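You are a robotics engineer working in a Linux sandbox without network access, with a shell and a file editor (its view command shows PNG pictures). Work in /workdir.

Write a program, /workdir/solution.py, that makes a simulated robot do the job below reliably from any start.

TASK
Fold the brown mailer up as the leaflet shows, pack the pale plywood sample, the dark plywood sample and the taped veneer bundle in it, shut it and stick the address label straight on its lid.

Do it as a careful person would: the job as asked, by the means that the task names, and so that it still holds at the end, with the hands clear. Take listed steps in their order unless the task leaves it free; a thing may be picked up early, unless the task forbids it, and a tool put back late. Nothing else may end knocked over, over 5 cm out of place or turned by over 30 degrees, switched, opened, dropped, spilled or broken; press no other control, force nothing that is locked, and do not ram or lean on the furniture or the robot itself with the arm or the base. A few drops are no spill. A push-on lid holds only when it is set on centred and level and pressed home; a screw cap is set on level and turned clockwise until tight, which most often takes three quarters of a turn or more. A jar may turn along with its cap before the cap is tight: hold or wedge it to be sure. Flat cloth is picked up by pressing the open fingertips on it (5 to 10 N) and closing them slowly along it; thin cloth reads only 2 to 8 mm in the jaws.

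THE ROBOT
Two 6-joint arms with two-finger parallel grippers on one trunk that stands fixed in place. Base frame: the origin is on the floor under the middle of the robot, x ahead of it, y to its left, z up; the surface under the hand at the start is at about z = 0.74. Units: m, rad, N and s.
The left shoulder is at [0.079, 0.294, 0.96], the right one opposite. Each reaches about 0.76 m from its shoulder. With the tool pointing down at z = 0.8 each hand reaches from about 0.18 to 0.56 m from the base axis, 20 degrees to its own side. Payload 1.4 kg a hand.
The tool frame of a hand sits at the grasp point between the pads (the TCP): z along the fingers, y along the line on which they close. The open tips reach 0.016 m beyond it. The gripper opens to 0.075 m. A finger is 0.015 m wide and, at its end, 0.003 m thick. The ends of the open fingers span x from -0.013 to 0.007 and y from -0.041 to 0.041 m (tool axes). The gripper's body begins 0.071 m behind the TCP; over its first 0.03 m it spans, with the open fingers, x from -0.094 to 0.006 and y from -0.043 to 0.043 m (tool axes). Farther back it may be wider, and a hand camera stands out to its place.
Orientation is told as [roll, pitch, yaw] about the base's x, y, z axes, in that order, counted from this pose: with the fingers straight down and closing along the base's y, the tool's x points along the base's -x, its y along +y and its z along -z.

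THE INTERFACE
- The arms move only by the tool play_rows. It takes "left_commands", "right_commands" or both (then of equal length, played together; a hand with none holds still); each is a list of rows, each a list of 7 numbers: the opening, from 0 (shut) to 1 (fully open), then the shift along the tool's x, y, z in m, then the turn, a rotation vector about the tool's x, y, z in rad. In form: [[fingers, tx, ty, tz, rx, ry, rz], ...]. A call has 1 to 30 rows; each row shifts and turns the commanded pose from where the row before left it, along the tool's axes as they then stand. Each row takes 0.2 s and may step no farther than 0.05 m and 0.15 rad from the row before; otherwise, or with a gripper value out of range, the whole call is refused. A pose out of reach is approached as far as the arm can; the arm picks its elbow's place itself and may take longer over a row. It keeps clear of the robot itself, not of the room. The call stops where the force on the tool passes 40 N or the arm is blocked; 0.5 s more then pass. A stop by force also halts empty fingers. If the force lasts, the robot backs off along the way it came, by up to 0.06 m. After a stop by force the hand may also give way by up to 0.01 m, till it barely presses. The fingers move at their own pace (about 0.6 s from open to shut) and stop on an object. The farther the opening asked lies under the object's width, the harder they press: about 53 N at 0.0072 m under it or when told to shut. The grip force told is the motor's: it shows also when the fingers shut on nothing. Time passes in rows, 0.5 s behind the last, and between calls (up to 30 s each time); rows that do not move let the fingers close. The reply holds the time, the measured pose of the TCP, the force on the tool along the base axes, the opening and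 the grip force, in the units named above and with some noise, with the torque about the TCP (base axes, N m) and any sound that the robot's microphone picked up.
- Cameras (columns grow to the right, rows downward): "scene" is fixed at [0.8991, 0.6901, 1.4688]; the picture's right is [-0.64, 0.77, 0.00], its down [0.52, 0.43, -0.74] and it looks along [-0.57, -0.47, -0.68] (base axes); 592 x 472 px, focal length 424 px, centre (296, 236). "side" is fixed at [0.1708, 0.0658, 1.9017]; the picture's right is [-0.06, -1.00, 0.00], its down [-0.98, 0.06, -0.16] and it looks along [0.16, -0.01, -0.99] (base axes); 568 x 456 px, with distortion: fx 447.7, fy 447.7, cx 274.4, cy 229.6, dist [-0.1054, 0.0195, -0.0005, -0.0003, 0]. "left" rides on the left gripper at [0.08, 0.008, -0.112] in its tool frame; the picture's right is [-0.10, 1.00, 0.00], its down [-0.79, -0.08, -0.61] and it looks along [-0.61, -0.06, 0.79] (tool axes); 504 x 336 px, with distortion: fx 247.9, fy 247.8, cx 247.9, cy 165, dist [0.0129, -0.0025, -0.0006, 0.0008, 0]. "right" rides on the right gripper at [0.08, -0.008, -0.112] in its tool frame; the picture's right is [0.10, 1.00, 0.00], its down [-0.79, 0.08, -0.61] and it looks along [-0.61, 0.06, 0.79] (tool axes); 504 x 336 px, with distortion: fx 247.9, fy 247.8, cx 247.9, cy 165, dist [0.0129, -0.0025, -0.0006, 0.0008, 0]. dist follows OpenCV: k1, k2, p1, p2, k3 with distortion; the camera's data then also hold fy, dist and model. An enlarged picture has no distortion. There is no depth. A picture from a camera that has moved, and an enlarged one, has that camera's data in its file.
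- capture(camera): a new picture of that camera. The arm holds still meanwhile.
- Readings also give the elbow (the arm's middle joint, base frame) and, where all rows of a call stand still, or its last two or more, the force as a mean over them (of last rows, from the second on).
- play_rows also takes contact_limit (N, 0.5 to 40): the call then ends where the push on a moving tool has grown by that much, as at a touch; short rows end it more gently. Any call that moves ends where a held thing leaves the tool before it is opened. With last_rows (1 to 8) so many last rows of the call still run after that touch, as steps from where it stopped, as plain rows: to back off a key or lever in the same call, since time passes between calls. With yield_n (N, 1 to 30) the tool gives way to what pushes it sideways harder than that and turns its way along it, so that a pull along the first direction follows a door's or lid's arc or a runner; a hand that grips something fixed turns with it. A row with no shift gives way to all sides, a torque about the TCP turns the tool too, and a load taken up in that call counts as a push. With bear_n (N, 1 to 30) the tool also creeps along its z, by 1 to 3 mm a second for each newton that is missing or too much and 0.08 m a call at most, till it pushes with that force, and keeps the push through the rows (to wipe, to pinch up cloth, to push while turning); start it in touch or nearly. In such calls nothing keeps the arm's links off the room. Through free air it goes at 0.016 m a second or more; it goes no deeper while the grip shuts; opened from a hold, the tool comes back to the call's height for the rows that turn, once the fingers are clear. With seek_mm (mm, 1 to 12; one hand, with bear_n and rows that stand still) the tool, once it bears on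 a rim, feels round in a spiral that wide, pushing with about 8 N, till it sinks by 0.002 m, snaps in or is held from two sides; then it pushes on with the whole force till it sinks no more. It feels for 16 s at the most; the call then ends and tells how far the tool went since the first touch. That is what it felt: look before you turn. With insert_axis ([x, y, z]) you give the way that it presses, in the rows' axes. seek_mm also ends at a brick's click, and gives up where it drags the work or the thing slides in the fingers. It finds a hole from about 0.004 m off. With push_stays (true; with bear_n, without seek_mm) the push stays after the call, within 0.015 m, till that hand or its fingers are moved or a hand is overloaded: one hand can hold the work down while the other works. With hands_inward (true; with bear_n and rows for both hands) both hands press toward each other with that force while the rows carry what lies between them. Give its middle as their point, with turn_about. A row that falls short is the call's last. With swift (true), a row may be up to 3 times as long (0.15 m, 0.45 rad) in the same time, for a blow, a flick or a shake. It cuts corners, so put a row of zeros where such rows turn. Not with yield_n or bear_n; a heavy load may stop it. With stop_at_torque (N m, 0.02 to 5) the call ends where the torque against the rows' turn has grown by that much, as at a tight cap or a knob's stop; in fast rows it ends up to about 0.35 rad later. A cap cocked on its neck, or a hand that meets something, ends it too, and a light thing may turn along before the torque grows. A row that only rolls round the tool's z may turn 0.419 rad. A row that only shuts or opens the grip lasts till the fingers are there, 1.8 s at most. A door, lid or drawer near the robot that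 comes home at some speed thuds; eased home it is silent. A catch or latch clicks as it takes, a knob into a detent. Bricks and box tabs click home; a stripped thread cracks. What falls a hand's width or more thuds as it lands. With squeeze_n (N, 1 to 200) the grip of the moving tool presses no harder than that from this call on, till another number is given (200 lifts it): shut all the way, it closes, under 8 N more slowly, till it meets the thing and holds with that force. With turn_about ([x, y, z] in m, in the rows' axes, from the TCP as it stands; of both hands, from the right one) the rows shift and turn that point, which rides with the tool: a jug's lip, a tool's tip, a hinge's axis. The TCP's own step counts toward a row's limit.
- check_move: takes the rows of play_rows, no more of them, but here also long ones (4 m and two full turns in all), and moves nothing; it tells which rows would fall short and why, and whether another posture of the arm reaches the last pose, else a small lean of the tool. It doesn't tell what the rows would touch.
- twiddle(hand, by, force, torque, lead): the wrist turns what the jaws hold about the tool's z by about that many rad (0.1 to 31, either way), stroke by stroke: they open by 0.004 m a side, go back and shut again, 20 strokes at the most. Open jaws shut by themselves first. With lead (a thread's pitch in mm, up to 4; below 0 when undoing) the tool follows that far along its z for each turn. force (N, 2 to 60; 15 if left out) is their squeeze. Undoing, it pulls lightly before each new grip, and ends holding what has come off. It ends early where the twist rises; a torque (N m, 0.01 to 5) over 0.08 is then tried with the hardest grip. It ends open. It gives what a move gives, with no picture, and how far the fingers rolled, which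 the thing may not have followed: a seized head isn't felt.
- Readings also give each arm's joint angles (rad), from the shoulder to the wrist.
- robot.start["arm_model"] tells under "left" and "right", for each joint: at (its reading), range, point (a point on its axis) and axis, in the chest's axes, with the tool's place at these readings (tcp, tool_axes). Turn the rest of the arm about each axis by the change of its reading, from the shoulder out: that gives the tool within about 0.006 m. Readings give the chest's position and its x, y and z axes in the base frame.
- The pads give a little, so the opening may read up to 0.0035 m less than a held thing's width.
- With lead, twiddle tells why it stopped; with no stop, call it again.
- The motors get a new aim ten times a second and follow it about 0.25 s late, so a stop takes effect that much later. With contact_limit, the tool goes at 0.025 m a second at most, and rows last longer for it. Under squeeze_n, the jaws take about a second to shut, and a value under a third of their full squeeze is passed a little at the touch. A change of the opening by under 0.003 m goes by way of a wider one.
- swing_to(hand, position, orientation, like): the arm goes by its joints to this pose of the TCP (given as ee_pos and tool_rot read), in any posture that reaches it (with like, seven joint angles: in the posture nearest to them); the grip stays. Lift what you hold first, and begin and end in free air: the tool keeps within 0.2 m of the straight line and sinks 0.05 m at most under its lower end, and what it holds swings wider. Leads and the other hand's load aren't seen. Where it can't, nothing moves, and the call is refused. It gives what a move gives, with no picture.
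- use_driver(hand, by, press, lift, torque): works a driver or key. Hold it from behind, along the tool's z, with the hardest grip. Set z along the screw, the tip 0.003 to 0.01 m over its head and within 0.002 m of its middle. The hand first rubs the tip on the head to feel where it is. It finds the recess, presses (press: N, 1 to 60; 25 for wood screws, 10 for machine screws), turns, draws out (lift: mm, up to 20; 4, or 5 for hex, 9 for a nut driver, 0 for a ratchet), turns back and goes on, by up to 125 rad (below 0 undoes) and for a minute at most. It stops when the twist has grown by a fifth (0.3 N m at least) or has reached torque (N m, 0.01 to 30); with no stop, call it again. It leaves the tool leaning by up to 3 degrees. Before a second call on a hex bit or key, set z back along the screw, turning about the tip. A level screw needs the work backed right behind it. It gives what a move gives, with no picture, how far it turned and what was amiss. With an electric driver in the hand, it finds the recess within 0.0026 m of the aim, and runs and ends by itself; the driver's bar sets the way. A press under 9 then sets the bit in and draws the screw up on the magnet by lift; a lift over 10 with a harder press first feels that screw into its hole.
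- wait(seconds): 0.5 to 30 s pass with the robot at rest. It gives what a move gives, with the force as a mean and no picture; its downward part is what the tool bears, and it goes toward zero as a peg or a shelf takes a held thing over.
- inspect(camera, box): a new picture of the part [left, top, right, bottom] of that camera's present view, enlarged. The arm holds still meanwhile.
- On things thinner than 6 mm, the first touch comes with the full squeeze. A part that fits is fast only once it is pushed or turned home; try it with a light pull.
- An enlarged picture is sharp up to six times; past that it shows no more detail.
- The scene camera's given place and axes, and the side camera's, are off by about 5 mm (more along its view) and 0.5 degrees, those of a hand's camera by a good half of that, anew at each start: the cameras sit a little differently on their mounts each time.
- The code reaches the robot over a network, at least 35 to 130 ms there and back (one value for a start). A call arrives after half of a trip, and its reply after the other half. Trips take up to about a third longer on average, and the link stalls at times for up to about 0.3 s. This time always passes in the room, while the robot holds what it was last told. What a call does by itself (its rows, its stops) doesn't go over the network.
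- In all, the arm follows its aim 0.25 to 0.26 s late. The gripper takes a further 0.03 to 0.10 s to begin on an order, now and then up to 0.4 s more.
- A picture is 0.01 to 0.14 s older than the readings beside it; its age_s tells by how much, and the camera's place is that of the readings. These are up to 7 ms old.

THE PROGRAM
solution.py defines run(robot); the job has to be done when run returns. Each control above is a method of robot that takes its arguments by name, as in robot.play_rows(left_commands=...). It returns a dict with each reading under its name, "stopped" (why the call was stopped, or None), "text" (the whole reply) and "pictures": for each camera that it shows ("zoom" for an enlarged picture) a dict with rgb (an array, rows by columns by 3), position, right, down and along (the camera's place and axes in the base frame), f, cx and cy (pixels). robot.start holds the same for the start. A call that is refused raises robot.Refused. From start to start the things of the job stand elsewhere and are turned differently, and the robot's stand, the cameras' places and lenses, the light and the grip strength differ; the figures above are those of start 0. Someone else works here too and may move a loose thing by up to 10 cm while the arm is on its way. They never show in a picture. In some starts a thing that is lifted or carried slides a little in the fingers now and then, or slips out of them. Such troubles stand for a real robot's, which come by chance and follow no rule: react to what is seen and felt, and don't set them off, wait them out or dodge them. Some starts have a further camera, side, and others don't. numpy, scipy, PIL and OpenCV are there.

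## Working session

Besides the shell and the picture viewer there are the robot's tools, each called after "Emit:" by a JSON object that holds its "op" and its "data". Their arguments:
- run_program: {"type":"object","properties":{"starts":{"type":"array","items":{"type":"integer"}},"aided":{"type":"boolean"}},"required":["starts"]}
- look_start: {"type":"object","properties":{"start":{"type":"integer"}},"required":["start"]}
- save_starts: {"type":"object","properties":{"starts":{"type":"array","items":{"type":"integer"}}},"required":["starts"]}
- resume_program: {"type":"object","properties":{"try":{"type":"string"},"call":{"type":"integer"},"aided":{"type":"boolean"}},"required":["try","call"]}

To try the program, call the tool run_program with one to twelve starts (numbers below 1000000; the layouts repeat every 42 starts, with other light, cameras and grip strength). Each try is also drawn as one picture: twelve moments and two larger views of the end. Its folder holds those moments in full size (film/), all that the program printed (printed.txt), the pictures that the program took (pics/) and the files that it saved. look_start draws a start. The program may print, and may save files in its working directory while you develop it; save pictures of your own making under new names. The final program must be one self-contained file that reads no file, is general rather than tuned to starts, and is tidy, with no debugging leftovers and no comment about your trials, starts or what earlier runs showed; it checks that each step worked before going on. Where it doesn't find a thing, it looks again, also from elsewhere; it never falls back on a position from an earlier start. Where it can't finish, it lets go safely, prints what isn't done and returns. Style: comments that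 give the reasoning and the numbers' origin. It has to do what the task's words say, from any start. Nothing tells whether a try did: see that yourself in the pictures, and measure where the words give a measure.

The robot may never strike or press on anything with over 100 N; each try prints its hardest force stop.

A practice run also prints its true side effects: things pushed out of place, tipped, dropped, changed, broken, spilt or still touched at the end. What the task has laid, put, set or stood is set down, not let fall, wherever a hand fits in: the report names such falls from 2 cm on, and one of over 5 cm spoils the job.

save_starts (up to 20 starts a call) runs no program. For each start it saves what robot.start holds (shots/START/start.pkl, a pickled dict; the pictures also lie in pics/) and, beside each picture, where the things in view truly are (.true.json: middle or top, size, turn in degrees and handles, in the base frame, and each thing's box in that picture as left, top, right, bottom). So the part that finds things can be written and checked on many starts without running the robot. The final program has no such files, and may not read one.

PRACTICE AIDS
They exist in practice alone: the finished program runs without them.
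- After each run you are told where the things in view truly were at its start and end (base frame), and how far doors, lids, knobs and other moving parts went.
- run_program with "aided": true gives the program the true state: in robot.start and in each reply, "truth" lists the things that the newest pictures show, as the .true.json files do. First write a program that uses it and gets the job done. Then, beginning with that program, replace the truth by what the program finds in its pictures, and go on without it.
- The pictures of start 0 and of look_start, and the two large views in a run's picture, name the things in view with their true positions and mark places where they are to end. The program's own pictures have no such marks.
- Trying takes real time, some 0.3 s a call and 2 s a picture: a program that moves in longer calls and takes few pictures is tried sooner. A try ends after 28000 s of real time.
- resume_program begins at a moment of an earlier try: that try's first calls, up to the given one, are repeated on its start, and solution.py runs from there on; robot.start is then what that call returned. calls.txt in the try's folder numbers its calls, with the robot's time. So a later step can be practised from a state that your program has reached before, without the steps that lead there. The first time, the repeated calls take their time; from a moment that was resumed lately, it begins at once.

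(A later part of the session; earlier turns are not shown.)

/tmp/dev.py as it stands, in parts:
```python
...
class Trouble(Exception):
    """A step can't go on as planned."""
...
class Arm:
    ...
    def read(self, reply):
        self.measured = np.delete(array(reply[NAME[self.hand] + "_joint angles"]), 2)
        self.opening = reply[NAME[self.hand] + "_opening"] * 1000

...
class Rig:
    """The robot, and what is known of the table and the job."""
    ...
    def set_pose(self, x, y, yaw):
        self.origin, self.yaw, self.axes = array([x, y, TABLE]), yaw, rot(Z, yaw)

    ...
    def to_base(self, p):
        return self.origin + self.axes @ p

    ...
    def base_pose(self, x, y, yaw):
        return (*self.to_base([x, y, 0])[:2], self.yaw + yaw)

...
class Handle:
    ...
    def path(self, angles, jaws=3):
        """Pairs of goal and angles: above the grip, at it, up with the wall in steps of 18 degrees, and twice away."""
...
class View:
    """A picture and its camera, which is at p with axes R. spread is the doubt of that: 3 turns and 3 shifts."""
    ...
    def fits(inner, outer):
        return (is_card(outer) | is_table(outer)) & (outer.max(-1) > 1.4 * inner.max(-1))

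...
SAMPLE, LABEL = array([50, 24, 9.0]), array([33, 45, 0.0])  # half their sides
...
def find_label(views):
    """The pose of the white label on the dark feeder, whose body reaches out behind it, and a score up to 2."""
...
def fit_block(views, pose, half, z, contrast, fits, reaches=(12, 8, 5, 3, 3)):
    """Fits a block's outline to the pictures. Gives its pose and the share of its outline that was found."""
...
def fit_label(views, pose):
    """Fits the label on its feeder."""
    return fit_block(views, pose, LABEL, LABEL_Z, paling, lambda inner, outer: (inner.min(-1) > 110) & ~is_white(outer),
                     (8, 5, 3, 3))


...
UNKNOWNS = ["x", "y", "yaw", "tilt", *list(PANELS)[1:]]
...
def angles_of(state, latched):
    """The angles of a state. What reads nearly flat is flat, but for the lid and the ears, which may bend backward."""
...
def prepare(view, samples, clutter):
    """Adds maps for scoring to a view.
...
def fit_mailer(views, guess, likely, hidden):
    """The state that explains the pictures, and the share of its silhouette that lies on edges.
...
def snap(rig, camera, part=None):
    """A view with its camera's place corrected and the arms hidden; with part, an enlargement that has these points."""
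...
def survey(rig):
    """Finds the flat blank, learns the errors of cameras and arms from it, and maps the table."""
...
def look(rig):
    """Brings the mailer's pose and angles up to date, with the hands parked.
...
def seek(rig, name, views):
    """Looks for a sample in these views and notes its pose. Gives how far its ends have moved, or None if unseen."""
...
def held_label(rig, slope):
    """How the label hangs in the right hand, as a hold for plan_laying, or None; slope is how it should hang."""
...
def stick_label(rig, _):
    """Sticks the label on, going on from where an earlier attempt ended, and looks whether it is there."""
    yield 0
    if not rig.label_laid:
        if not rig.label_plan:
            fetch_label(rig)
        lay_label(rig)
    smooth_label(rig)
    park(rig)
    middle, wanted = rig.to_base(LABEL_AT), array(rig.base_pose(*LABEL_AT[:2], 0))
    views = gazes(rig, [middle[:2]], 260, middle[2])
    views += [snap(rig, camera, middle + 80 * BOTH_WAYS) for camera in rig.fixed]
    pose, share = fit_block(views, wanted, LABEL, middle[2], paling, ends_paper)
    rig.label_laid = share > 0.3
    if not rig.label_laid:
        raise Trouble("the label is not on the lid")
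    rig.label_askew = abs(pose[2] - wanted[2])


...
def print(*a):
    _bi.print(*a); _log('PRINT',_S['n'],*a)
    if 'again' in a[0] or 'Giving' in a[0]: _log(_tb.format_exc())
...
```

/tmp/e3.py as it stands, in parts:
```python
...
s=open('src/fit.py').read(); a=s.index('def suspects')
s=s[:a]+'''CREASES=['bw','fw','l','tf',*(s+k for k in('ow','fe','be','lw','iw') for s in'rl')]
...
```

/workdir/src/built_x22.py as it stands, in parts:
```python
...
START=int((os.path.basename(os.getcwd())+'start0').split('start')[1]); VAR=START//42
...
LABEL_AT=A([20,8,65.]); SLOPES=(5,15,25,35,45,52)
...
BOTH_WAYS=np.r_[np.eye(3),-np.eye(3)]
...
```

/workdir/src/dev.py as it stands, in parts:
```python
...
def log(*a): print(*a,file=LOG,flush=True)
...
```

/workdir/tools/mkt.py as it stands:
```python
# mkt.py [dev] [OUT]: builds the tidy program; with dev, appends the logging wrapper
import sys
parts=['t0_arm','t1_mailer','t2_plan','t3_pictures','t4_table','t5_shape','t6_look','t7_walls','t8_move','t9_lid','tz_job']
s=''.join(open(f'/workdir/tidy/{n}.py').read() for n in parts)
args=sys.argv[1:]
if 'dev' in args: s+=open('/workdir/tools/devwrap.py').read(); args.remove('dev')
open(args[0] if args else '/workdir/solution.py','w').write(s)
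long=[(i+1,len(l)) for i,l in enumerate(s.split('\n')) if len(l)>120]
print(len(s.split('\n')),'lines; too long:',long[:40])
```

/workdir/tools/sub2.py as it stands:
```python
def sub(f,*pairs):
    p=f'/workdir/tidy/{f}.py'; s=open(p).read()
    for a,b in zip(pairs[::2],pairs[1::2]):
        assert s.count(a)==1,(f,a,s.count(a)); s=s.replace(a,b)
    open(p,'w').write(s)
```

```bash
cd /workdir; export OMP_NUM_THREADS=1; cat > tools/replay.py <<'EOF'
# the tidy survey, looks and fits on the recorded pictures of a dense run: replay.py RUN START
import os,sys,pickle,json,glob
D=f'/workdir/runs/{sys.argv[1]}_start{sys.argv[2]}'; os.makedirs('/tmp/rp',exist_ok=True); os.chdir('/tmp/rp'); exec(compile(open('/tmp/dev.py').read(),'/tmp/dev.py','exec'))
def load(f):
    f=open(f,'rb'); o=[]
    try:
        while 1: o.append(pickle.load(f))
    except EOFError: return o
rec=load(D+'/rec.pkl'); calls=[l.split() for l in open(D+'/calls.txt') if l[0].isdigit()]
shots=[float(c[1]) for c in calls if c[3] in('capture','inspect')]
def pic(f): return dict(json.load(open(f)),rgb=cv2.imread(f[:-4]+'png')[...,::-1].copy())
files=sorted(glob.glob(D+'/pics/*.json'),key=lambda f:int(os.path.basename(f).split('_')[0]))
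start=[f for f in files if '/000_' in f]; files=[f for f in files if '/000_' not in f]
print(f'{len(shots)} {len(files)}')
class Rp:
    class Refused(Exception): pass
    def __init__(s):
        s.start=dict(rec[0][2],pictures={f.split('_')[-1][:-5]:pic(f) for f in start}); s.i=0
    def play_rows(s,**k): return dict(text='',t=0)
    swing_to=wait=play_rows
    def capture(s,camera,box=None):
        kind='zoom' if box else camera
        while not files[s.i].endswith(kind+'.json'): s.i+=1; print('skip')
        e=[e for e in rec if e[2]['t']<=shots[s.i]+.01][-1]; s.i+=1
        return dict(e[2],text='',pictures={kind:pic(files[s.i-1])})
    inspect=capture
r=Rp(); rig=Rig(r); survey(rig); look(rig)
os.system(f"cat log.txt; grep -v learn {D}/log.txt | head -14 | cut -c1-200; grep -i 'label\\|sheet\\|seek' {D}/log.txt | cut -c1-200")
# the fits of all looks
for l in load(D+'/fits.pkl')[1::3]:
    views=[]
    for d in l['views']:
        v=View({**d['pic'],'rgb':cv2.imdecode(d['pic']['rgb'],-1)}); v.R,v.p,v.spread=d['R'],d['p'],d['spread']; v.open=cv2.imdecode(d['open'],-1); prepare(v,[],rig.blocks['clutter']); views.append(v)
    st,sh=fit_mailer(views,l['guess'],l['likely'],l['locked']); ref=array([*l['pose'],*[l['ang'][k] for k in UNKNOWNS[3:]]]); a=angles_of(st,[])
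    print(f"{l['t']} {sh:.2f} {np.round(st[:3]-ref[:3],1)} { {k:round(a[k]-l['ang'][k]) for k in a if abs(a[k]-l['ang'][k])>2} }")
pickle.dump(({h:vars(a) for h,a in rig.arm.items()},rig.fixed,rig.things),open('/tmp/rp/rig.pkl','wb'))
print(str([os.path.basename(f) for f in files[-26:]]))
EOF
python3 tools/replay.py 072 336; cat /tmp/eq1.txt
```

```text
PRINT 0 135 135
  calibrate -1 [1, 1, 1, 1, 1, 1, 1, 1, 1, 1] [-0.6, -0.4, -0.0, 1.9, -2.5, 4.5]
  calibrate 1 [1, 1, 1, 1, 1, 1, 1, 1, 1, 1] [-0.5, 0.7, -0.4, 2.1, -2.0, 2.4]
SURVEY 65 [357, -6, -69] {'first sample': [480, 325, 24], 'second sample': [260, -255, 0], 'third sample': [335, 460, 78], 'label': [385, -350, -125]} ['scene', 'side']
  fit 69 0.95 [358, -6, -69] 
POSE [357.4  -6.  -69.4] 0.94 781
LEARNT 10 10
LEARNT 10 10
FOUND [(array([480., 325.,  24.]), np.float32(1.5524079)), (array([ 260., -255.,    0.]), np.float32(1.5505908)), (array([335., 460.,  78.]), np.float32(1.5024593))] [ 385. -350. -125.] 1.5262308
ANG 98.5 q0.95 [358.  -6. -69.]   err[ 0.6 -4.7 -0.4] 
STEP crease the front wall 98.5
cost fw inf
  there [357.6  -5.7 -69.4] ['second'] inf
  there [ 417.6   14.3 -117.4] ['first', 'second'] 1.3
transfer first 0.6 left [480. 325.  24.] [ 0.  0. -1.] [-390.7  256.     4. ]
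seek first [478.5 325.8  25. ] 0.98
at 113.7 L[-269 229 5] d[-1 -1 1] F[-1 -1 1] o72 box[-5 1 1]0/0 
held 116.1 L[-270 228 3] d[-2 -2 -1] F[-1 -2 2] o47 R[335 -127 297] d[1 -1 -1] F[-1 -1 0] o75 
down 125.5 L[-390 262 11] d[1 6 7] F[-1 0 0] o47 
seek first [478.5 325.8  25. ] 0.98
seek second [ 258.8 -256.    -8. ] 0.9
seek first [467.5 451.    0.8] 1.0
seek first [467.  450.7   0.8] 1.0
seek third [336.8 464.6  76.2] 0.97
seek second [ 316.  -517.4   61. ] 0.81
seek second [ 315.9 -517.6   60.2] 0.83
STEP stick the label 1248.3
cost label 0
LABEL [ 383.2 -350.  -122.4] 1.8338132 0.9318181817970042
plan label 6.6 [ 0.7  0.2 -0.7] [ 0.3  0.6 -0.7] [ 0.1 -0.2 -1. ]
SHEET [-1.4 -2.2  0.3 -6.9 -0.7  1.7 -2.3] 0.87
135 135
200.0 0.95 [0. 0. 0.] {}
361.0 0.94 [-0. -0. -0.] {}
553.4 0.94 [ 0. -0.  0.] {}
700.2 0.93 [-0. -0. -0.] {}
827.5 0.93 [-0.  0.  0.] {}
956.9 0.93 [0. 0. 0.] {}
1084.3 0.93 [-0.  0. -0.] {}
1248.3 0.89 [ 0. -0. -0.] {}
['629_zoom.json', '630_zoom.json', '631_zoom.json', '632_zoom.json', '658_zoom.json', '659_zoom.json', '660_zoom.json', '661_zoom.json', '680_zoom.json', '681_zoom.json', '682_zoom.json', '683_zoom.json', '724_zoom.json', '725_zoom.json', '726_zoom.json', '727_zoom.json', '729_right.json', '744_zoom.json', '745_zoom.json', '778_left.json', '779_zoom.json', '780_zoom.json', '782_zoom.json', '783_zoom.json', '784_zoom.json', '785_zoom.json']
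start 13 time 1020 cpu 56
grep: write error: Broken pipe
```

```bash
cd /workdir; export OMP_NUM_THREADS=1; python3 - <<'EOF'
s=open('/workdir/tools/replay.py').read()
s=s[:s.index('os.system(')]+'''
def goto(name): r.i=[os.path.basename(f) for f in files].index(name+'.json')
goto('078_left'); seek(rig,'first sample',[snap(rig,'left')])
goto('729_right'); v=[snap(rig,'right')]; fit_label(v,find_label(v)[0])
l=load(D+'/fits.pkl')[-2]; rig.set_pose(*l['pose']); rig.angles=l['ang']
goto('744_zoom'); snap(rig,'scene',np.zeros((2,3))); goto('744_zoom')
def gaze(*a): raise Trouble('x')
for slope in (25,): print(str(held_label(rig,slope)))
goto('778_left'); middle, wanted = rig.to_base(LABEL_AT), array(rig.base_pose(*LABEL_AT[:2], 0))
views=[snap(rig,'left')]+[snap(rig, camera, middle + 80 * BOTH_WAYS) for camera in rig.fixed]
fit_block(views, wanted, LABEL, middle[2], paling, ends_paper)
os.system(f"tail -n +5 log.txt; tail -5 {D}/log.txt | cut -c1-200")
'''
open('/tmp/rp2.py','w').write(s)
EOF
python3 /tmp/rp2.py 072 336; cat /tmp/eq1.txt
```

```text
  fit 69 0.95 [358, -6, -69] 
  seek 70 first sample 3.8 [478, 328, 25]
  label on feeder 71 [383, -350, -122] 0.93
  sheet 74 [-2, 0, -1, -31, 0, 2, 4] 0.81
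PRINT 74 (array([[ 0.92921997, -0.00969839,  0.36939977],
       [-0.36651077,  0.10327626,  0.92466419],
       [-0.04711798, -0.99460543,  0.09241179]]), array([-1.86938953e+00,  7.74912822e+01, -1.54870930e-15]))
  label on lid 77 [-0.7, 1.0, -0.2] 0.4
   fit bw 5 [-1.2]
   fit fw 9 [3.]
   fit l 4 [-1.5]
ANG 1348.5 q0.90 [426.  38. -74.] fw=95 bw=84 l=98 tf=80  err[ 0.1 -6.4 -0.3] fw+7
END None [1, 1, 1, 1, 1, 1, 1, 1, 1, 1, 1, 1, 1, 1, 1, 1, 1, 1, 1] 101
135 135
(array([[ 0.92921997, -0.00969839,  0.36939977],
       [-0.36651077,  0.10327626,  0.92466419],
       [-0.04711798, -0.99460543,  0.09241179]]), array([-1.86938953e+00,  7.74912822e+01, -1.54870930e-15]))
start 13 time 1020 cpu 56
```

```bash
cd /workdir; for d in runs/072_*; do echo $d $(tail -12 $d/log.txt | grep -v "fit \|^ANG\|^END" | tail -2 | cut -c1-150); done; grep -n "def label_on" -A4 src/built_x22.py | cut -c1-330; grep -n "label_on(" src/built_x22.py | cut -c1-420; sed -n 75,235p tidy/t3_pictures.py
```

```text
runs/072_start336
runs/072_start337 dab 1314.8 L[19 48 66] d[-1 1 -1] F[1 1 13] o44 ONLID [-5.5 4.2 -2.6] 0.52
runs/072_start338 RETRY stopped FAIL stick the label [1, 1, 1, 1, 1, 1, 1, 1, 1, 1, 1, 1, 1, 1, 1, 1, 1, 1, 6] 113
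runs/072_start339 dab 1248.5 L[19 49 68] d[-1 2 1] F[-1 0 11] o44 ONLID [-0.6 2.4 -0.4] 0.44
runs/072_start340 dab 1364.0 L[19 46 67] d[-1 0 0] F[1 1 13] o44 ONLID [-3. 5.2 0.5] 0.5
runs/072_start341 dab 1433.7 R[19 46 67] d[0 -1 -1] F[-3 2 12] o44 ONLID [ 0.3 -0.3 -0.5] 0.81
runs/072_start342 RETRY the fingers are caught on the side wall FAIL roll the sides in [1, 1, 1, 1, 1, 1, 1, 1, 1, 1, 6] 90
runs/072_start343 dab 1243.2 L[22 44 67] d[2 -2 0] F[1 0 13] o44 ONLID [ 0.4 2.3 -1.6] 0.69
runs/072_start344 dab 1183.2 R[20 47 66] d[0 0 -1] F[1 -2 10] o44 ONLID [-0.8 1.6 2. ] 0.58
runs/072_start345 dab 1334.6 L[19 45 68] d[-1 -1 1] F[-1 -1 10] o44 ONLID [ 0.1 -2.2 1.3] 0.56
runs/072_start346 dab 1319.3 L[21 46 68] d[1 -1 1] F[1 -1 11] o44 ONLID [-4.9 0.2 -0.1] 0.59
runs/072_start347 dab 1520.2 R[19 46 68] d[-1 -1 1] F[0 -1 11] o44 ONLID [-3.6 -0.6 -1.5] 0.7
1288:def label_on(b,pose,z,far):
1289-    """the label's pose and the share of its outline that is seen, at height z near this pose"""
1290-    views=list(gazes(b,[pose[:2]],far,z))+[snap(b,c,[*pose[:2],z]+80*BOTH_WAYS) for c in b.fixed]
1291-    return fit_block(views,A(pose),LABEL,z,is_paper,lambda c:~is_paper(c),paling)
1292-def fetch_label(b):
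1288:def label_on(b,pose,z,far):
1314:    smooth(b); park(b); place=b.world(*LABEL_AT[:2],0); p,share=label_on(b,place,TABLE+LABEL_AT[2],260); log('ONLID',p-place,round(share,2)); b.laid=share>.3
        colours = self.sample(lines)
        inner, outer = colours[:, :-12], colours[:, 12:]
        allowed = fits(inner, outer) & self.within(lines[:, 6:-6])
        off, found = peaks(offsets[6:-6], contrast(colours[:, 4:-8] - colours[:, 8:-4], inner), allowed, reach, least)
        return found, U + off[:, None] * N


def peaks(offsets, steps, allowed, reach, least):
    """Where on each line the step is strongest, nearer ones preferred, and which lines have one above least."""
    scores = np.where(allowed, steps, 0) * np.exp(-0.5 * (offsets / reach) ** 2)
    line, best = np.arange(len(scores)), np.clip(scores.argmax(1), 1, len(offsets) - 2)
    before, top, after = steps[line, best - 1], steps[line, best], steps[line, best + 1]
    vertex = 0.5 * (before - after) / np.minimum(before - 2 * top + after, -1e-6)  # of the parabola through these
    return offsets[best] + 0.5 * np.clip(vertex, -1, 1), scores[line, best] > least


# Colours are told by ratios, which the light changes little. Card and wood are redder than green, the table is
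# greener than red, and the label and its feeder have no hue.

def light(colour):
    return colour[..., 0] + colour[..., 1] + colour[..., 2] + 30


def warmth(colour):
    return (colour[..., 0] - colour[..., 1]) / light(colour)


def yellowness(colour):
    return (colour[..., 0] - colour[..., 2]) / light(colour)


def is_card(colour):
    return (warmth(colour) > 0.01) & (yellowness(colour) > 0.065) & (colour[..., 0] > 70)


def is_wood(colour):
    return (warmth(colour) > -0.005) & (yellowness(colour) > 0.05)


def is_table(colour):
    return (warmth(colour) < -0.04) & (colour[..., 1] > 1.08 * colour[..., 2])


def is_white(colour, least=125):
    return (colour.min(-1) > least) & (np.abs(yellowness(colour)) < 0.05)


def is_dark(colour):
    return (colour.max(-1) < 125) & (warmth(colour) > -0.035) & (yellowness(colour) < 0.03)


def robust_step(J, residuals, x, prior, scale):
    """The step from x that lessens the residuals, those beyond scale counting less and less, and its information.

    prior is the information on x about 0. Neighbouring edge points err alike, so each counts a quarter.
    """
    step = 0 * x
    for _ in range(4):
        weights = 0.25 / (1 + ((residuals + J @ step) / scale) ** 2) ** 1.5 / scale ** 2
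        information = J.T @ (J * weights[:, None])
        step = -np.linalg.solve(information + prior, J.T @ (weights * residuals) + prior @ x)
    return step, information


def settle(misfit, x, prior, scale):
    """Robust least squares of misfit(x). Gives the new x, the residuals and the information that they add."""
    residuals, nudges = misfit(x), 1e-3 / np.sqrt(np.diag(prior))
    J = np.stack([(misfit(x + e * nudge) - residuals) / nudge for e, nudge in zip(np.eye(len(x)), nudges)], 1)
    step, information = robust_step(J, residuals, x, prior, scale)
    return x + step, residuals + J @ step, information


def prior_of(*spreads):
    return np.diag(1 / np.concatenate(spreads) ** 2.0)


def placed(P, pose, z=TABLE):
    """Points of a thing that has this pose at height z, in the base frame."""
    return P @ rot(Z, pose[2]).T + [pose[0], pose[1], z]


# The balls of each limb: two fingers, the slide, the motor, the camera, the wrist, the forearm and the upper arm.
LIMBS = np.split(np.arange(len(RADIUS) + 2), np.cumsum([len(FINGER), len(FINGER), 12, 3, 3, 2, len(ON_FOREARM)]))


def hide_arm(view, arm):
    """Marks the pixels that an arm may cover, limb by limb."""
    q = arm.measured + arm.cal[ZEROS]
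    B = np.r_[balls(arm.hand, q, arm.opening), fk(arm.hand, q)[2][1:3]] + arm.cal[SHIFT]
    far = norm(B - view.p, axis=1)
    radii = np.r_[RADIUS, 55, 55] + np.minimum(0.05 * far, 16)
    ring = array([[np.cos(a), np.sin(a)] for a in rad(np.arange(0, 360, 30))]) @ view.R[:, :2].T
    for limb in LIMBS:
        ahead = limb[((B[limb] - view.p) @ view.R[:, 2] > radii[limb]) & (far[limb] > 60)]
        if len(ahead):
            view.hide(B[ahead, None] + radii[ahead, None, None] * ring)


# ======================================================================================================================
# The flat blank, and what it tells about the cameras and the arms
# ======================================================================================================================

SLOTS = [[(x * 95.4, y * 20), (x * 99.8, y * 20), (x * 99.8, y * 45.5), (x * 95.4, y * 45.5)]
         for x in (1, -1) for y in (1, -1)]  # in the base, for the tabs of the inner walls


def inside(outline, P):
    """Whether the points P lie within an outline: a ray from them crosses an odd number of its sides."""
    starts = array(outline, float)
    ends = np.roll(starts, -1, 0)
    sides, x, y = ends - starts, P[:, :1], P[:, 1:2]
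    crossing = starts[:, 0] + (y - starts[:, 1]) * sides[:, 0] / np.where(sides[:, 1] == 0, 1e-9, sides[:, 1])
    return (((starts[:, 1] > y) != (ends[:, 1] > y)) & (x < crossing)).sum(1) % 2 == 1


def on_card(P):
    return np.any([inside(panel[3], P) for panel in PANELS.values()], 0) & ~np.any([inside(s, P) for s in SLOTS], 0)


def borders():
    """Points 5 mm apart along each panel's border: their panel's number, their place and their outward normal."""
    rows = []
    for number, (name, (_, _, _, outline)) in enumerate(PANELS.items()):
        for ring in [outline] + SLOTS * (name == "base"):
            for start, end in zip(array(ring, float), np.roll(array(ring, float), -1, 0)):
                length = norm(end - start)
                if length < 3:
                    continue
                count = max(1, int(length / 5))
                P = start + (end - start) * ((np.arange(count) + 0.5) / count)[:, None]
                outward = array([end[1] - start[1], start[0] - end[0]]) / length
                if inside(ring, P[:1] + 0.3 * outward)[0] == (ring is outline):
                    outward = -outward
                rows += [(number, (*p, 0), (*outward, 0)) for p in P]
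    return map(array, zip(*rows))


BORDER_PANEL, BORDER, BORDER_OUT = borders()
CUT = ~on_card(BORDER + 1.2 * BORDER_OUT)  # the cut edges, as against the creases


def blank_edges(pose):
    """The upper cut edges of the flat blank in the base frame, and their outward normals."""
    return placed(BORDER[CUT] + 3 * Z, pose), BORDER_OUT[CUT] @ rot(Z, pose[2]).T


def match_blank(view, pose, camera, reach):
    """Which cut edges of the flat blank are found, where, and their normals. Slits count once the fit is close."""
    P, outward = blank_edges(pose)
    U, N = view.normals(P, np.cross(Z, outward), outward, camera)
    found, E = view.find_edges(U, N, reach, lambda fall, inner: fall[..., 0] / (inner[..., 0] + 20),
                               lambda inner, outer: is_card(inner) & (is_table(outer) | is_card(outer) & (reach < 5)),
                               0.06)
    return found, E[found], N[found]


def find_blank(views):
    """The pose of the flat blank, and a score up to 1.

    Its shape is slid and turned over the pictures as laid on the table, then fitted to the edges together with the
    cameras' errors.
```

```bash
cd /workdir; grep ONLID runs/072_start336/log.txt; python3 - <<'EOF'
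import cv2,numpy as np,glob,os
ims=[]
for s in (336,339,340,337):
    fs=sorted(glob.glob(f'/workdir/runs/072_start{s}/pics/*.png'),key=lambda f:int(os.path.basename(f).split('_')[0]))
    i=max(k for k,f in enumerate(fs) if 'zoom' not in f); row=[cv2.resize(cv2.imread(f),(400,280)) for f in fs[i:i+3]]; print([os.path.basename(f) for f in fs[i:i+3]]); ims.append(np.hstack(row))
cv2.imwrite('/workdir/view/s.png',np.vstack(ims))
EOF
```

```text
ONLID [-0.6  0.7 -0. ] 0.46
['778_left.png', '779_zoom.png', '780_zoom.png']
['757_left.png', '758_zoom.png', '759_zoom.png']
['835_left.png', '836_zoom.png', '837_zoom.png']
['781_left.png', '782_zoom.png', '783_zoom.png']
```

View /workdir/view/s.png

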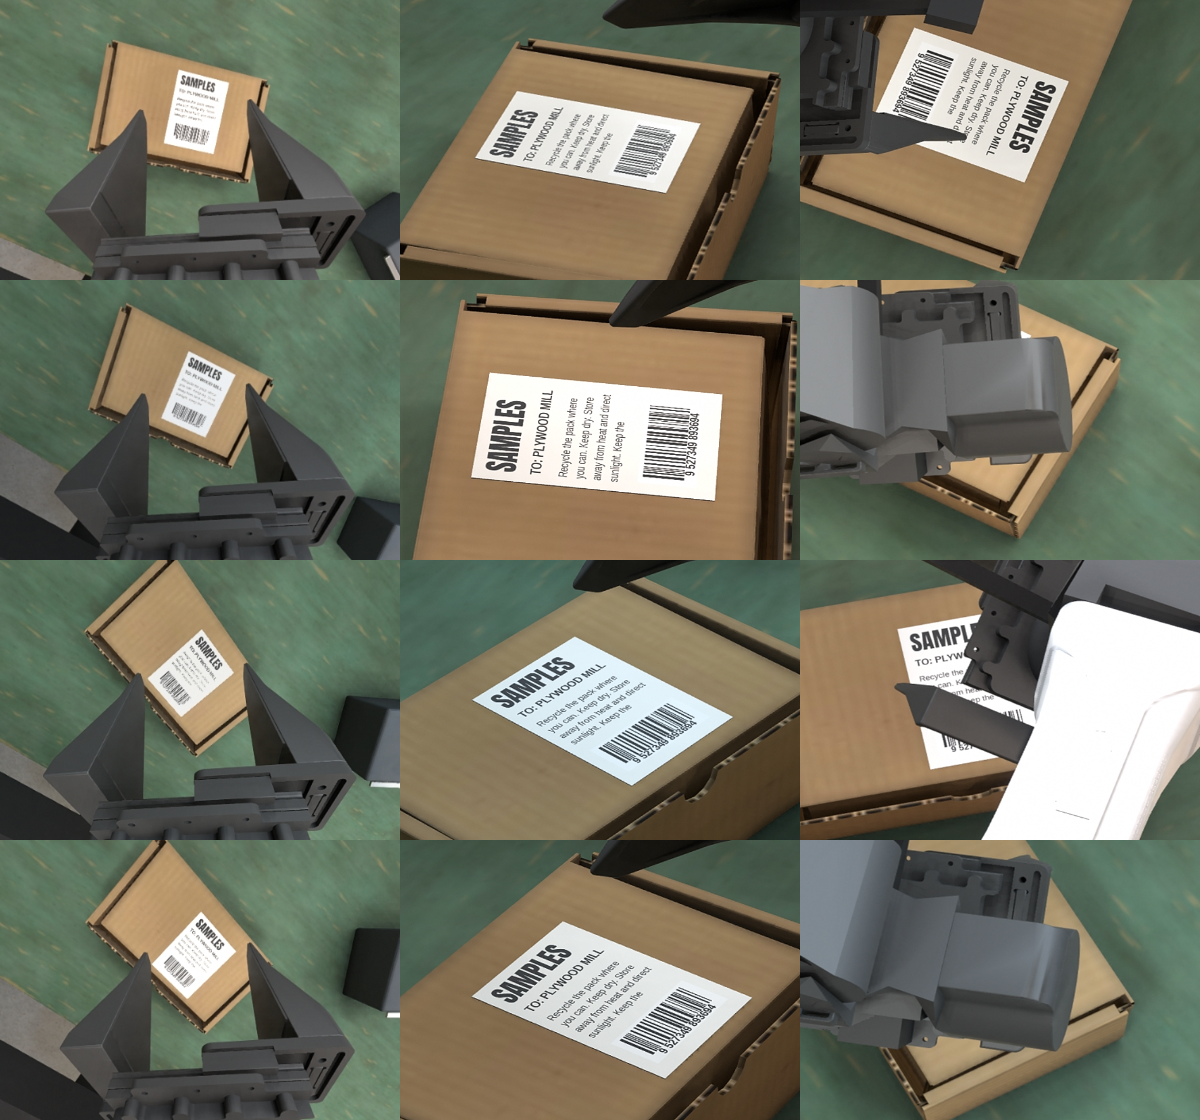

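```bash
cd /workdir; export OMP_NUM_THREADS=1; python3 - <<'EOF'
exec(open('/workdir/tools/sub2.py').read())
sub('t9_lid','''    pose, share = fit_block(views, wanted, LABEL, middle[2], paling, ends_paper)
    rig.label_laid = share > 0.3
''','''    pose, share = max((fit_block([view], wanted, LABEL, middle[2], paling, ends_paper) for view in views),
                      key=lambda fit: fit[1])
    rig.label_laid = share > 0.5
''')
s=open('/tmp/rp2.py').read()
s=s[:s.index("goto('078_left')")]+'''
l=load(D+'/fits.pkl')[-2]; rig.set_pose(*l['pose']); rig.angles=l['ang']
r.i=max(k for k,f in enumerate(files) if 'zoom' not in f); middle, wanted = rig.to_base(LABEL_AT), array(rig.base_pose(*LABEL_AT[:2], 0))
views=[snap(rig,files[r.i].split('_')[-1][:-5])]+[snap(rig, camera, middle + 80 * BOTH_WAYS) for camera in rig.fixed]
for v in views: fit_block([v], wanted, LABEL, middle[2], paling, ends_paper)
os.system(f"grep 'on lid' log.txt; grep ONLID {D}/log.txt | cut -c1-200")
'''
open('/tmp/rp2.py','w').write(s)
EOF
python3 tools/mkt.py dev /tmp/dev.py; for s in 336 339 337; do python3 /tmp/rp2.py 072 $s; done;  cat /tmp/eq1.txt
```

```text
3547 lines; too long: [(3522, 148), (3528, 152), (3529, 281), (3530, 126), (3538, 156)]
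  label on lid 72 [1.6, 1.3, -0.4] 1.0
  label on lid 72 [-2.4, 4.4, -3.2] 0.69
  label on lid 72 [2.1, 1.8, -0.3] 0.96
ONLID [-0.6  0.7 -0. ] 0.46
135 135
  label on lid 72 [1.7, 0.5, -0.4] 1.0
  label on lid 72 [-0.9, 3.2, -2.4] 0.67
  label on lid 72 [0.0, 0.0, 0.0] 0.0
ONLID [-0.6  2.4 -0.4] 0.44
125 125
  label on lid 72 [-5.7, 2.1, -0.5] 1.0
  label on lid 72 [1.2, 3.2, -2.7] 0.5
  label on lid 72 [0.0, 0.0, 0.0] 0.0
ONLID [-5.5  4.2 -2.6] 0.52
132 132
start 13 time 1020 cpu 56
clutter differs 0.0 0
Done: the mailer is packed and shut, and its label is straight to 0 degrees.
start 13 time 1027 cpu 55 calls 641
DIFF roll the sides in dense 432 438 tidy 432 438
DIFF roll the sides in dense 469 470 tidy 469 470
639 641 2 differences
```

```bash
cd /workdir; python3 tools/mkt.py dev; python3 tools/mkt.py /workdir/src/tidy_073.py
```

```text
3547 lines; too long: [(3522, 148), (3528, 152), (3529, 281), (3530, 126), (3538, 156)]
3501 lines; too long: []
```

Emit:
{"op": "run_program", "data": {"starts": [348,349,350,351,352,353,354,355,356,357,358,359]}}

```text
start 348: the program ran to its end; ended at 1259 s after 720 calls; force stops 0; side effects: none; picture: runs/073_start348/film.png
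truly, at the start (base frame, m): brown mailer middle [0.464, 0.131, 0.741], turned 142.0 degrees; pale plywood sample middle [0.321, 0.402, 0.749], turned -47.0 degrees; brown mailer inside top [0.462, 0.128, 0.743], turned 142.0 degrees; dark plywood sample middle [0.572, 0.336, 0.749], turned -5.0 degrees; taped veneer bundle middle [0.361, -0.33, 0.749], turned 126.0 degrees; address label middle [0.457, -0.356, 0.815], turned -89.0 degrees; brown mailer right outer wall middle [0.358, 0.215, 0.741], turned to 0.0 degrees (shut 90.0, open 0.0); brown mailer tuck flap middle [0.296, -0.083, 0.741], turned to -0.0 degrees (shut 90.0, open 0.0); brown mailer right wall top middle [0.331, 0.236, 0.741], turned to 0.0 degrees (shut 90.0, open 0.0); brown mailer right inner wall middle [0.304, 0.258, 0.741], turned to 0.0 degrees (shut 90.0, open 0.0); brown mailer right back ear middle [0.308, 0.138, 0.741], turned to 0.0 degrees (shut 90.0, open 0.0); brown mailer lid middle [0.35, -0.014, 0.741], turned to -0.0 degrees (shut 90.0, open 0.0); brown mailer right front ear middle [0.421, 0.282, 0.741], turned to -0.0 degrees (shut 90.0, open 0.0); brown mailer left lid wing middle [0.441, -0.086, 0.741], turned to 0.0 degrees (shut 90.0, open 0.0); brown mailer right lid wing middle [0.259, 0.057, 0.741], turned to 0.0 degrees (shut 90.0, open 0.0); brown mailer back wall middle [0.407, 0.058, 0.741], turned to -0.0 degrees (shut 90.0, open 0.0)
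truly, at the end (base frame, m): brown mailer middle [0.442, 0.036, 0.741], turned -105.0 degrees; pale plywood sample middle [0.452, 0.067, 0.752], turned -15.0 degrees; brown mailer inside top [0.446, 0.035, 0.743], turned -105.0 degrees; dark plywood sample middle [0.447, 0.038, 0.77], turned -17.0 degrees; taped veneer bundle middle [0.439, 0.008, 0.752], turned 164.0 degrees; address label middle [0.443, 0.014, 0.804], turned -106.0 degrees; brown mailer left wall top middle [0.469, 0.133, 0.805], turned to 81.7 degrees (shut 90.0, open 0.0); brown mailer left front ear middle [0.435, 0.142, 0.773], turned to 89.5 degrees (shut 90.0, open 0.0); brown mailer right wall top middle [0.416, -0.06, 0.805], turned to 80.4 degrees (shut 90.0, open 0.0); label feeder middle [0.495, -0.355, 0.777], turned -89.0 degrees; brown mailer right front ear middle [0.382, -0.051, 0.773], turned to 89.5 degrees (shut 90.0, open 0.0); brown mailer left outer wall middle [0.47, 0.136, 0.773], turned to 89.6 degrees (shut 90.0, open 0.0); brown mailer left inner wall middle [0.468, 0.129, 0.774], turned to 97.6 degrees (shut 90.0, open 0.0); brown mailer right outer wall middle [0.415, -0.064, 0.773], turned to 89.6 degrees (shut 90.0, open 0.0); brown mailer front wall middle [0.382, 0.053, 0.773], turned to 88.3 degrees (shut 90.0, open 0.0); brown mailer left lid wing middle [0.473, 0.118, 0.779], turned to 102.9 degrees (shut 90.0, open 0.0)
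truly, parts that move: brown mailer right outer wall turns from 90 (shut) to 0 (open) degrees: 0 at the start, -0.1 to 90.4 on the way, 89.6 at the end; brown mailer tuck flap turns from 90 (shut) to 0 (open) degrees: -0 at the start, -0.3 to 115.2 on the way, 80.2 at the end; brown mailer right wall top turns from 90 (shut) to 0 (open) degrees: 0 at the start, 0 to 90.6 on the way, 80.4 at the end; brown mailer right inner wall turns from 90 (shut) to 0 (open) degrees: 0 at the start, 0 to 110.2 on the way, 98.8 at the end; brown mailer right back ear turns from 90 (shut) to 0 (open) degrees: 0 at the start, -0.7 to 143.3 on the way, 89.8 at the end; brown mailer lid turns from 90 (shut) to 0 (open) degrees: -0 at the start, -6.9 to 98.6 on the way, 98.6 at the end; brown mailer right front ear turns from 90 (shut) to 0 (open) degrees: -0 at the start, -29.4 to 146.3 on the way, 89.5 at the end; brown mailer left lid wing turns from 90 (shut) to 0 (open) degrees: 0 at the start, 0 to 172 on the way, 102.9 at the end
Done: the mailer is packed and shut, and its label is straight to 1 degrees.

start 349: the program ran to its end; ended at 1403 s after 784 calls; force stops 1, the hardest at 40 N; side effects: none; picture: runs/073_start349/film.png
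truly, at the start (base frame, m): brown mailer middle [0.28, -0.018, 0.741], turned -83.0 degrees; pale plywood sample middle [0.406, 0.333, 0.749], turned -50.0 degrees; brown mailer inside top [0.284, -0.017, 0.743], turned -83.0 degrees; dark plywood sample middle [0.543, 0.229, 0.749], turned 99.0 degrees; taped veneer bundle middle [0.294, -0.392, 0.749], turned -75.0 degrees; address label middle [0.451, -0.303, 0.815], turned -112.0 degrees; brown mailer right wall top middle [0.3, -0.186, 0.741], turned to 0.0 degrees (shut 90.0, open 0.0); brown mailer left back ear middle [0.356, 0.12, 0.741], turned to 0.0 degrees (shut 90.0, open 0.0); brown mailer right back ear middle [0.386, -0.133, 0.741], turned to 0.0 degrees (shut 90.0, open 0.0); brown mailer right inner wall middle [0.304, -0.22, 0.741], turned to 0.0 degrees (shut 90.0, open 0.0); brown mailer right outer wall middle [0.296, -0.152, 0.741], turned to 0.0 degrees (shut 90.0, open 0.0); brown mailer left outer wall middle [0.264, 0.116, 0.741], turned to 0.0 degrees (shut 90.0, open 0.0); brown mailer back wall middle [0.373, -0.007, 0.741], turned to -0.0 degrees (shut 90.0, open 0.0); brown mailer left wall top middle [0.26, 0.151, 0.741], turned to 0.0 degrees (shut 90.0, open 0.0); brown mailer left inner wall middle [0.256, 0.185, 0.741], turned to 0.0 degrees (shut 90.0, open 0.0); brown mailer left lid wing middle [0.451, 0.119, 0.741], turned to 0.0 degrees (shut 90.0, open 0.0)
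truly, at the end (base frame, m): brown mailer middle [0.423, 0.014, 0.741], turned -105.0 degrees; pale plywood sample middle [0.431, 0.01, 0.77], turned -16.0 degrees; brown mailer inside top [0.427, 0.013, 0.743], turned -105.0 degrees; dark plywood sample middle [0.434, 0.039, 0.752], turned -14.0 degrees; taped veneer bundle middle [0.416, -0.022, 0.752], turned -15.0 degrees; address label middle [0.426, -0.008, 0.804], turned -105.0 degrees; brown mailer right wall top middle [0.396, -0.083, 0.805], turned to 80.6 degrees (shut 90.0, open 0.0); brown mailer left wall top middle [0.45, 0.111, 0.805], turned to 82.7 degrees (shut 90.0, open 0.0); brown mailer right front ear middle [0.363, -0.073, 0.773], turned to 89.5 degrees (shut 90.0, open 0.0); brown mailer right outer wall middle [0.396, -0.086, 0.773], turned to 89.6 degrees (shut 90.0, open 0.0); brown mailer left front ear middle [0.416, 0.12, 0.773], turned to 89.5 degrees (shut 90.0, open 0.0); label feeder middle [0.486, -0.317, 0.777], turned -112.0 degrees; brown mailer right inner wall middle [0.397, -0.079, 0.775], turned to 98.7 degrees (shut 90.0, open 0.0); brown mailer right lid wing middle [0.408, -0.072, 0.779], turned to 102.9 degrees (shut 90.0, open 0.0); brown mailer right back ear middle [0.433, -0.093, 0.774], turned to 89.5 degrees (shut 90.0, open 0.0); brown mailer left outer wall middle [0.451, 0.114, 0.773], turned to 89.6 degrees (shut 90.0, open 0.0)
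truly, parts that move: brown mailer right wall top turns from 90 (shut) to 0 (open) degrees: 0 at the start, 0 to 88.6 on the way, 80.6 at the end; brown mailer left back ear turns from 90 (shut) to 0 (open) degrees: 0 at the start, -0.1 to 144.7 on the way, 89.9 at the end; brown mailer right back ear turns from 90 (shut) to 0 (open) degrees: 0 at the start, 0 to 140.4 on the way, 89.5 at the end; brown mailer right inner wall turns from 90 (shut) to 0 (open) degrees: 0 at the start, 0 to 111.6 on the way, 98.7 at the end; brown mailer right outer wall turns from 90 (shut) to 0 (open) degrees: 0 at the start, 0 to 90.4 on the way, 89.6 at the end; brown mailer left outer wall turns from 90 (shut) to 0 (open) degrees: 0 at the start, -0.8 to 90.4 on the way, 89.6 at the end; brown mailer back wall turns from 90 (shut) to 0 (open) degrees: -0 at the start, -0.1 to 88.9 on the way, 83.9 at the end; brown mailer left wall top turns from 90 (shut) to 0 (open) degrees: 0 at the start, 0 to 98.5 on the way, 82.7 at the end
Done: the mailer is packed and shut, and its label is straight to 0 degrees.

start 350: the program ran to its end; ended at 1349 s after 747 calls; force stops 0; side effects: none; picture: runs/073_start350/film.png
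truly, at the start (base frame, m): brown mailer middle [0.287, -0.062, 0.741], turned -71.0 degrees; pale plywood sample middle [0.492, 0.39, 0.749], turned -93.0 degrees; brown mailer inside top [0.291, -0.06, 0.743], turned -71.0 degrees; dark plywood sample middle [0.471, 0.195, 0.749], turned 1.0 degrees; taped veneer bundle middle [0.291, -0.387, 0.749], turned 174.0 degrees; address label middle [0.592, -0.343, 0.815], turned -86.0 degrees; brown mailer right outer wall middle [0.332, -0.189, 0.741], turned to 0.0 degrees (shut 90.0, open 0.0); brown mailer right wall top middle [0.343, -0.222, 0.741], turned to 0.0 degrees (shut 90.0, open 0.0); brown mailer right back ear middle [0.416, -0.152, 0.741], turned to 0.0 degrees (shut 90.0, open 0.0); brown mailer right inner wall middle [0.355, -0.254, 0.741], turned to 0.0 degrees (shut 90.0, open 0.0); brown mailer right front ear middle [0.243, -0.212, 0.741], turned to -0.0 degrees (shut 90.0, open 0.0); brown mailer back wall middle [0.375, -0.031, 0.741], turned to -0.0 degrees (shut 90.0, open 0.0); brown mailer right lid wing middle [0.501, -0.11, 0.741], turned to 0.0 degrees (shut 90.0, open 0.0); brown mailer front wall middle [0.2, -0.092, 0.741], turned to 0.0 degrees (shut 90.0, open 0.0); brown mailer lid middle [0.462, -0.001, 0.741], turned to -0.0 degrees (shut 90.0, open 0.0); brown mailer left outer wall middle [0.243, 0.066, 0.741], turned to 0.0 degrees (shut 90.0, open 0.0)
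truly, at the end (base frame, m): brown mailer middle [0.384, -0.067, 0.741], turned -86.0 degrees; pale plywood sample middle [0.39, -0.067, 0.77], turned -177.0 degrees; brown mailer inside top [0.388, -0.067, 0.743], turned -86.0 degrees; dark plywood sample middle [0.385, -0.037, 0.752], turned 4.0 degrees; taped veneer bundle middle [0.385, -0.1, 0.752], turned 4.0 degrees; address label middle [0.389, -0.088, 0.803], turned -86.0 degrees; brown mailer right wall top middle [0.391, -0.167, 0.805], turned to 82.8 degrees (shut 90.0, open 0.0); brown mailer right front ear middle [0.356, -0.17, 0.773], turned to 89.5 degrees (shut 90.0, open 0.0); brown mailer right outer wall middle [0.391, -0.17, 0.773], turned to 89.6 degrees (shut 90.0, open 0.0); brown mailer right inner wall middle [0.391, -0.163, 0.774], turned to 96.5 degrees (shut 90.0, open 0.0); brown mailer right lid wing middle [0.398, -0.153, 0.779], turned to 102.8 degrees (shut 90.0, open 0.0); brown mailer right back ear middle [0.428, -0.164, 0.774], turned to 89.6 degrees (shut 90.0, open 0.0); brown mailer front wall middle [0.321, -0.072, 0.773], turned to 87.3 degrees (shut 90.0, open 0.0); brown mailer lid middle [0.392, -0.067, 0.802], turned to 98.4 degrees (shut 90.0, open 0.0); brown mailer tuck flap middle [0.329, -0.071, 0.772], turned to 80.3 degrees (shut 90.0, open 0.0); brown mailer left wall top middle [0.377, 0.033, 0.805], turned to 80.0 degrees (shut 90.0, open 0.0)
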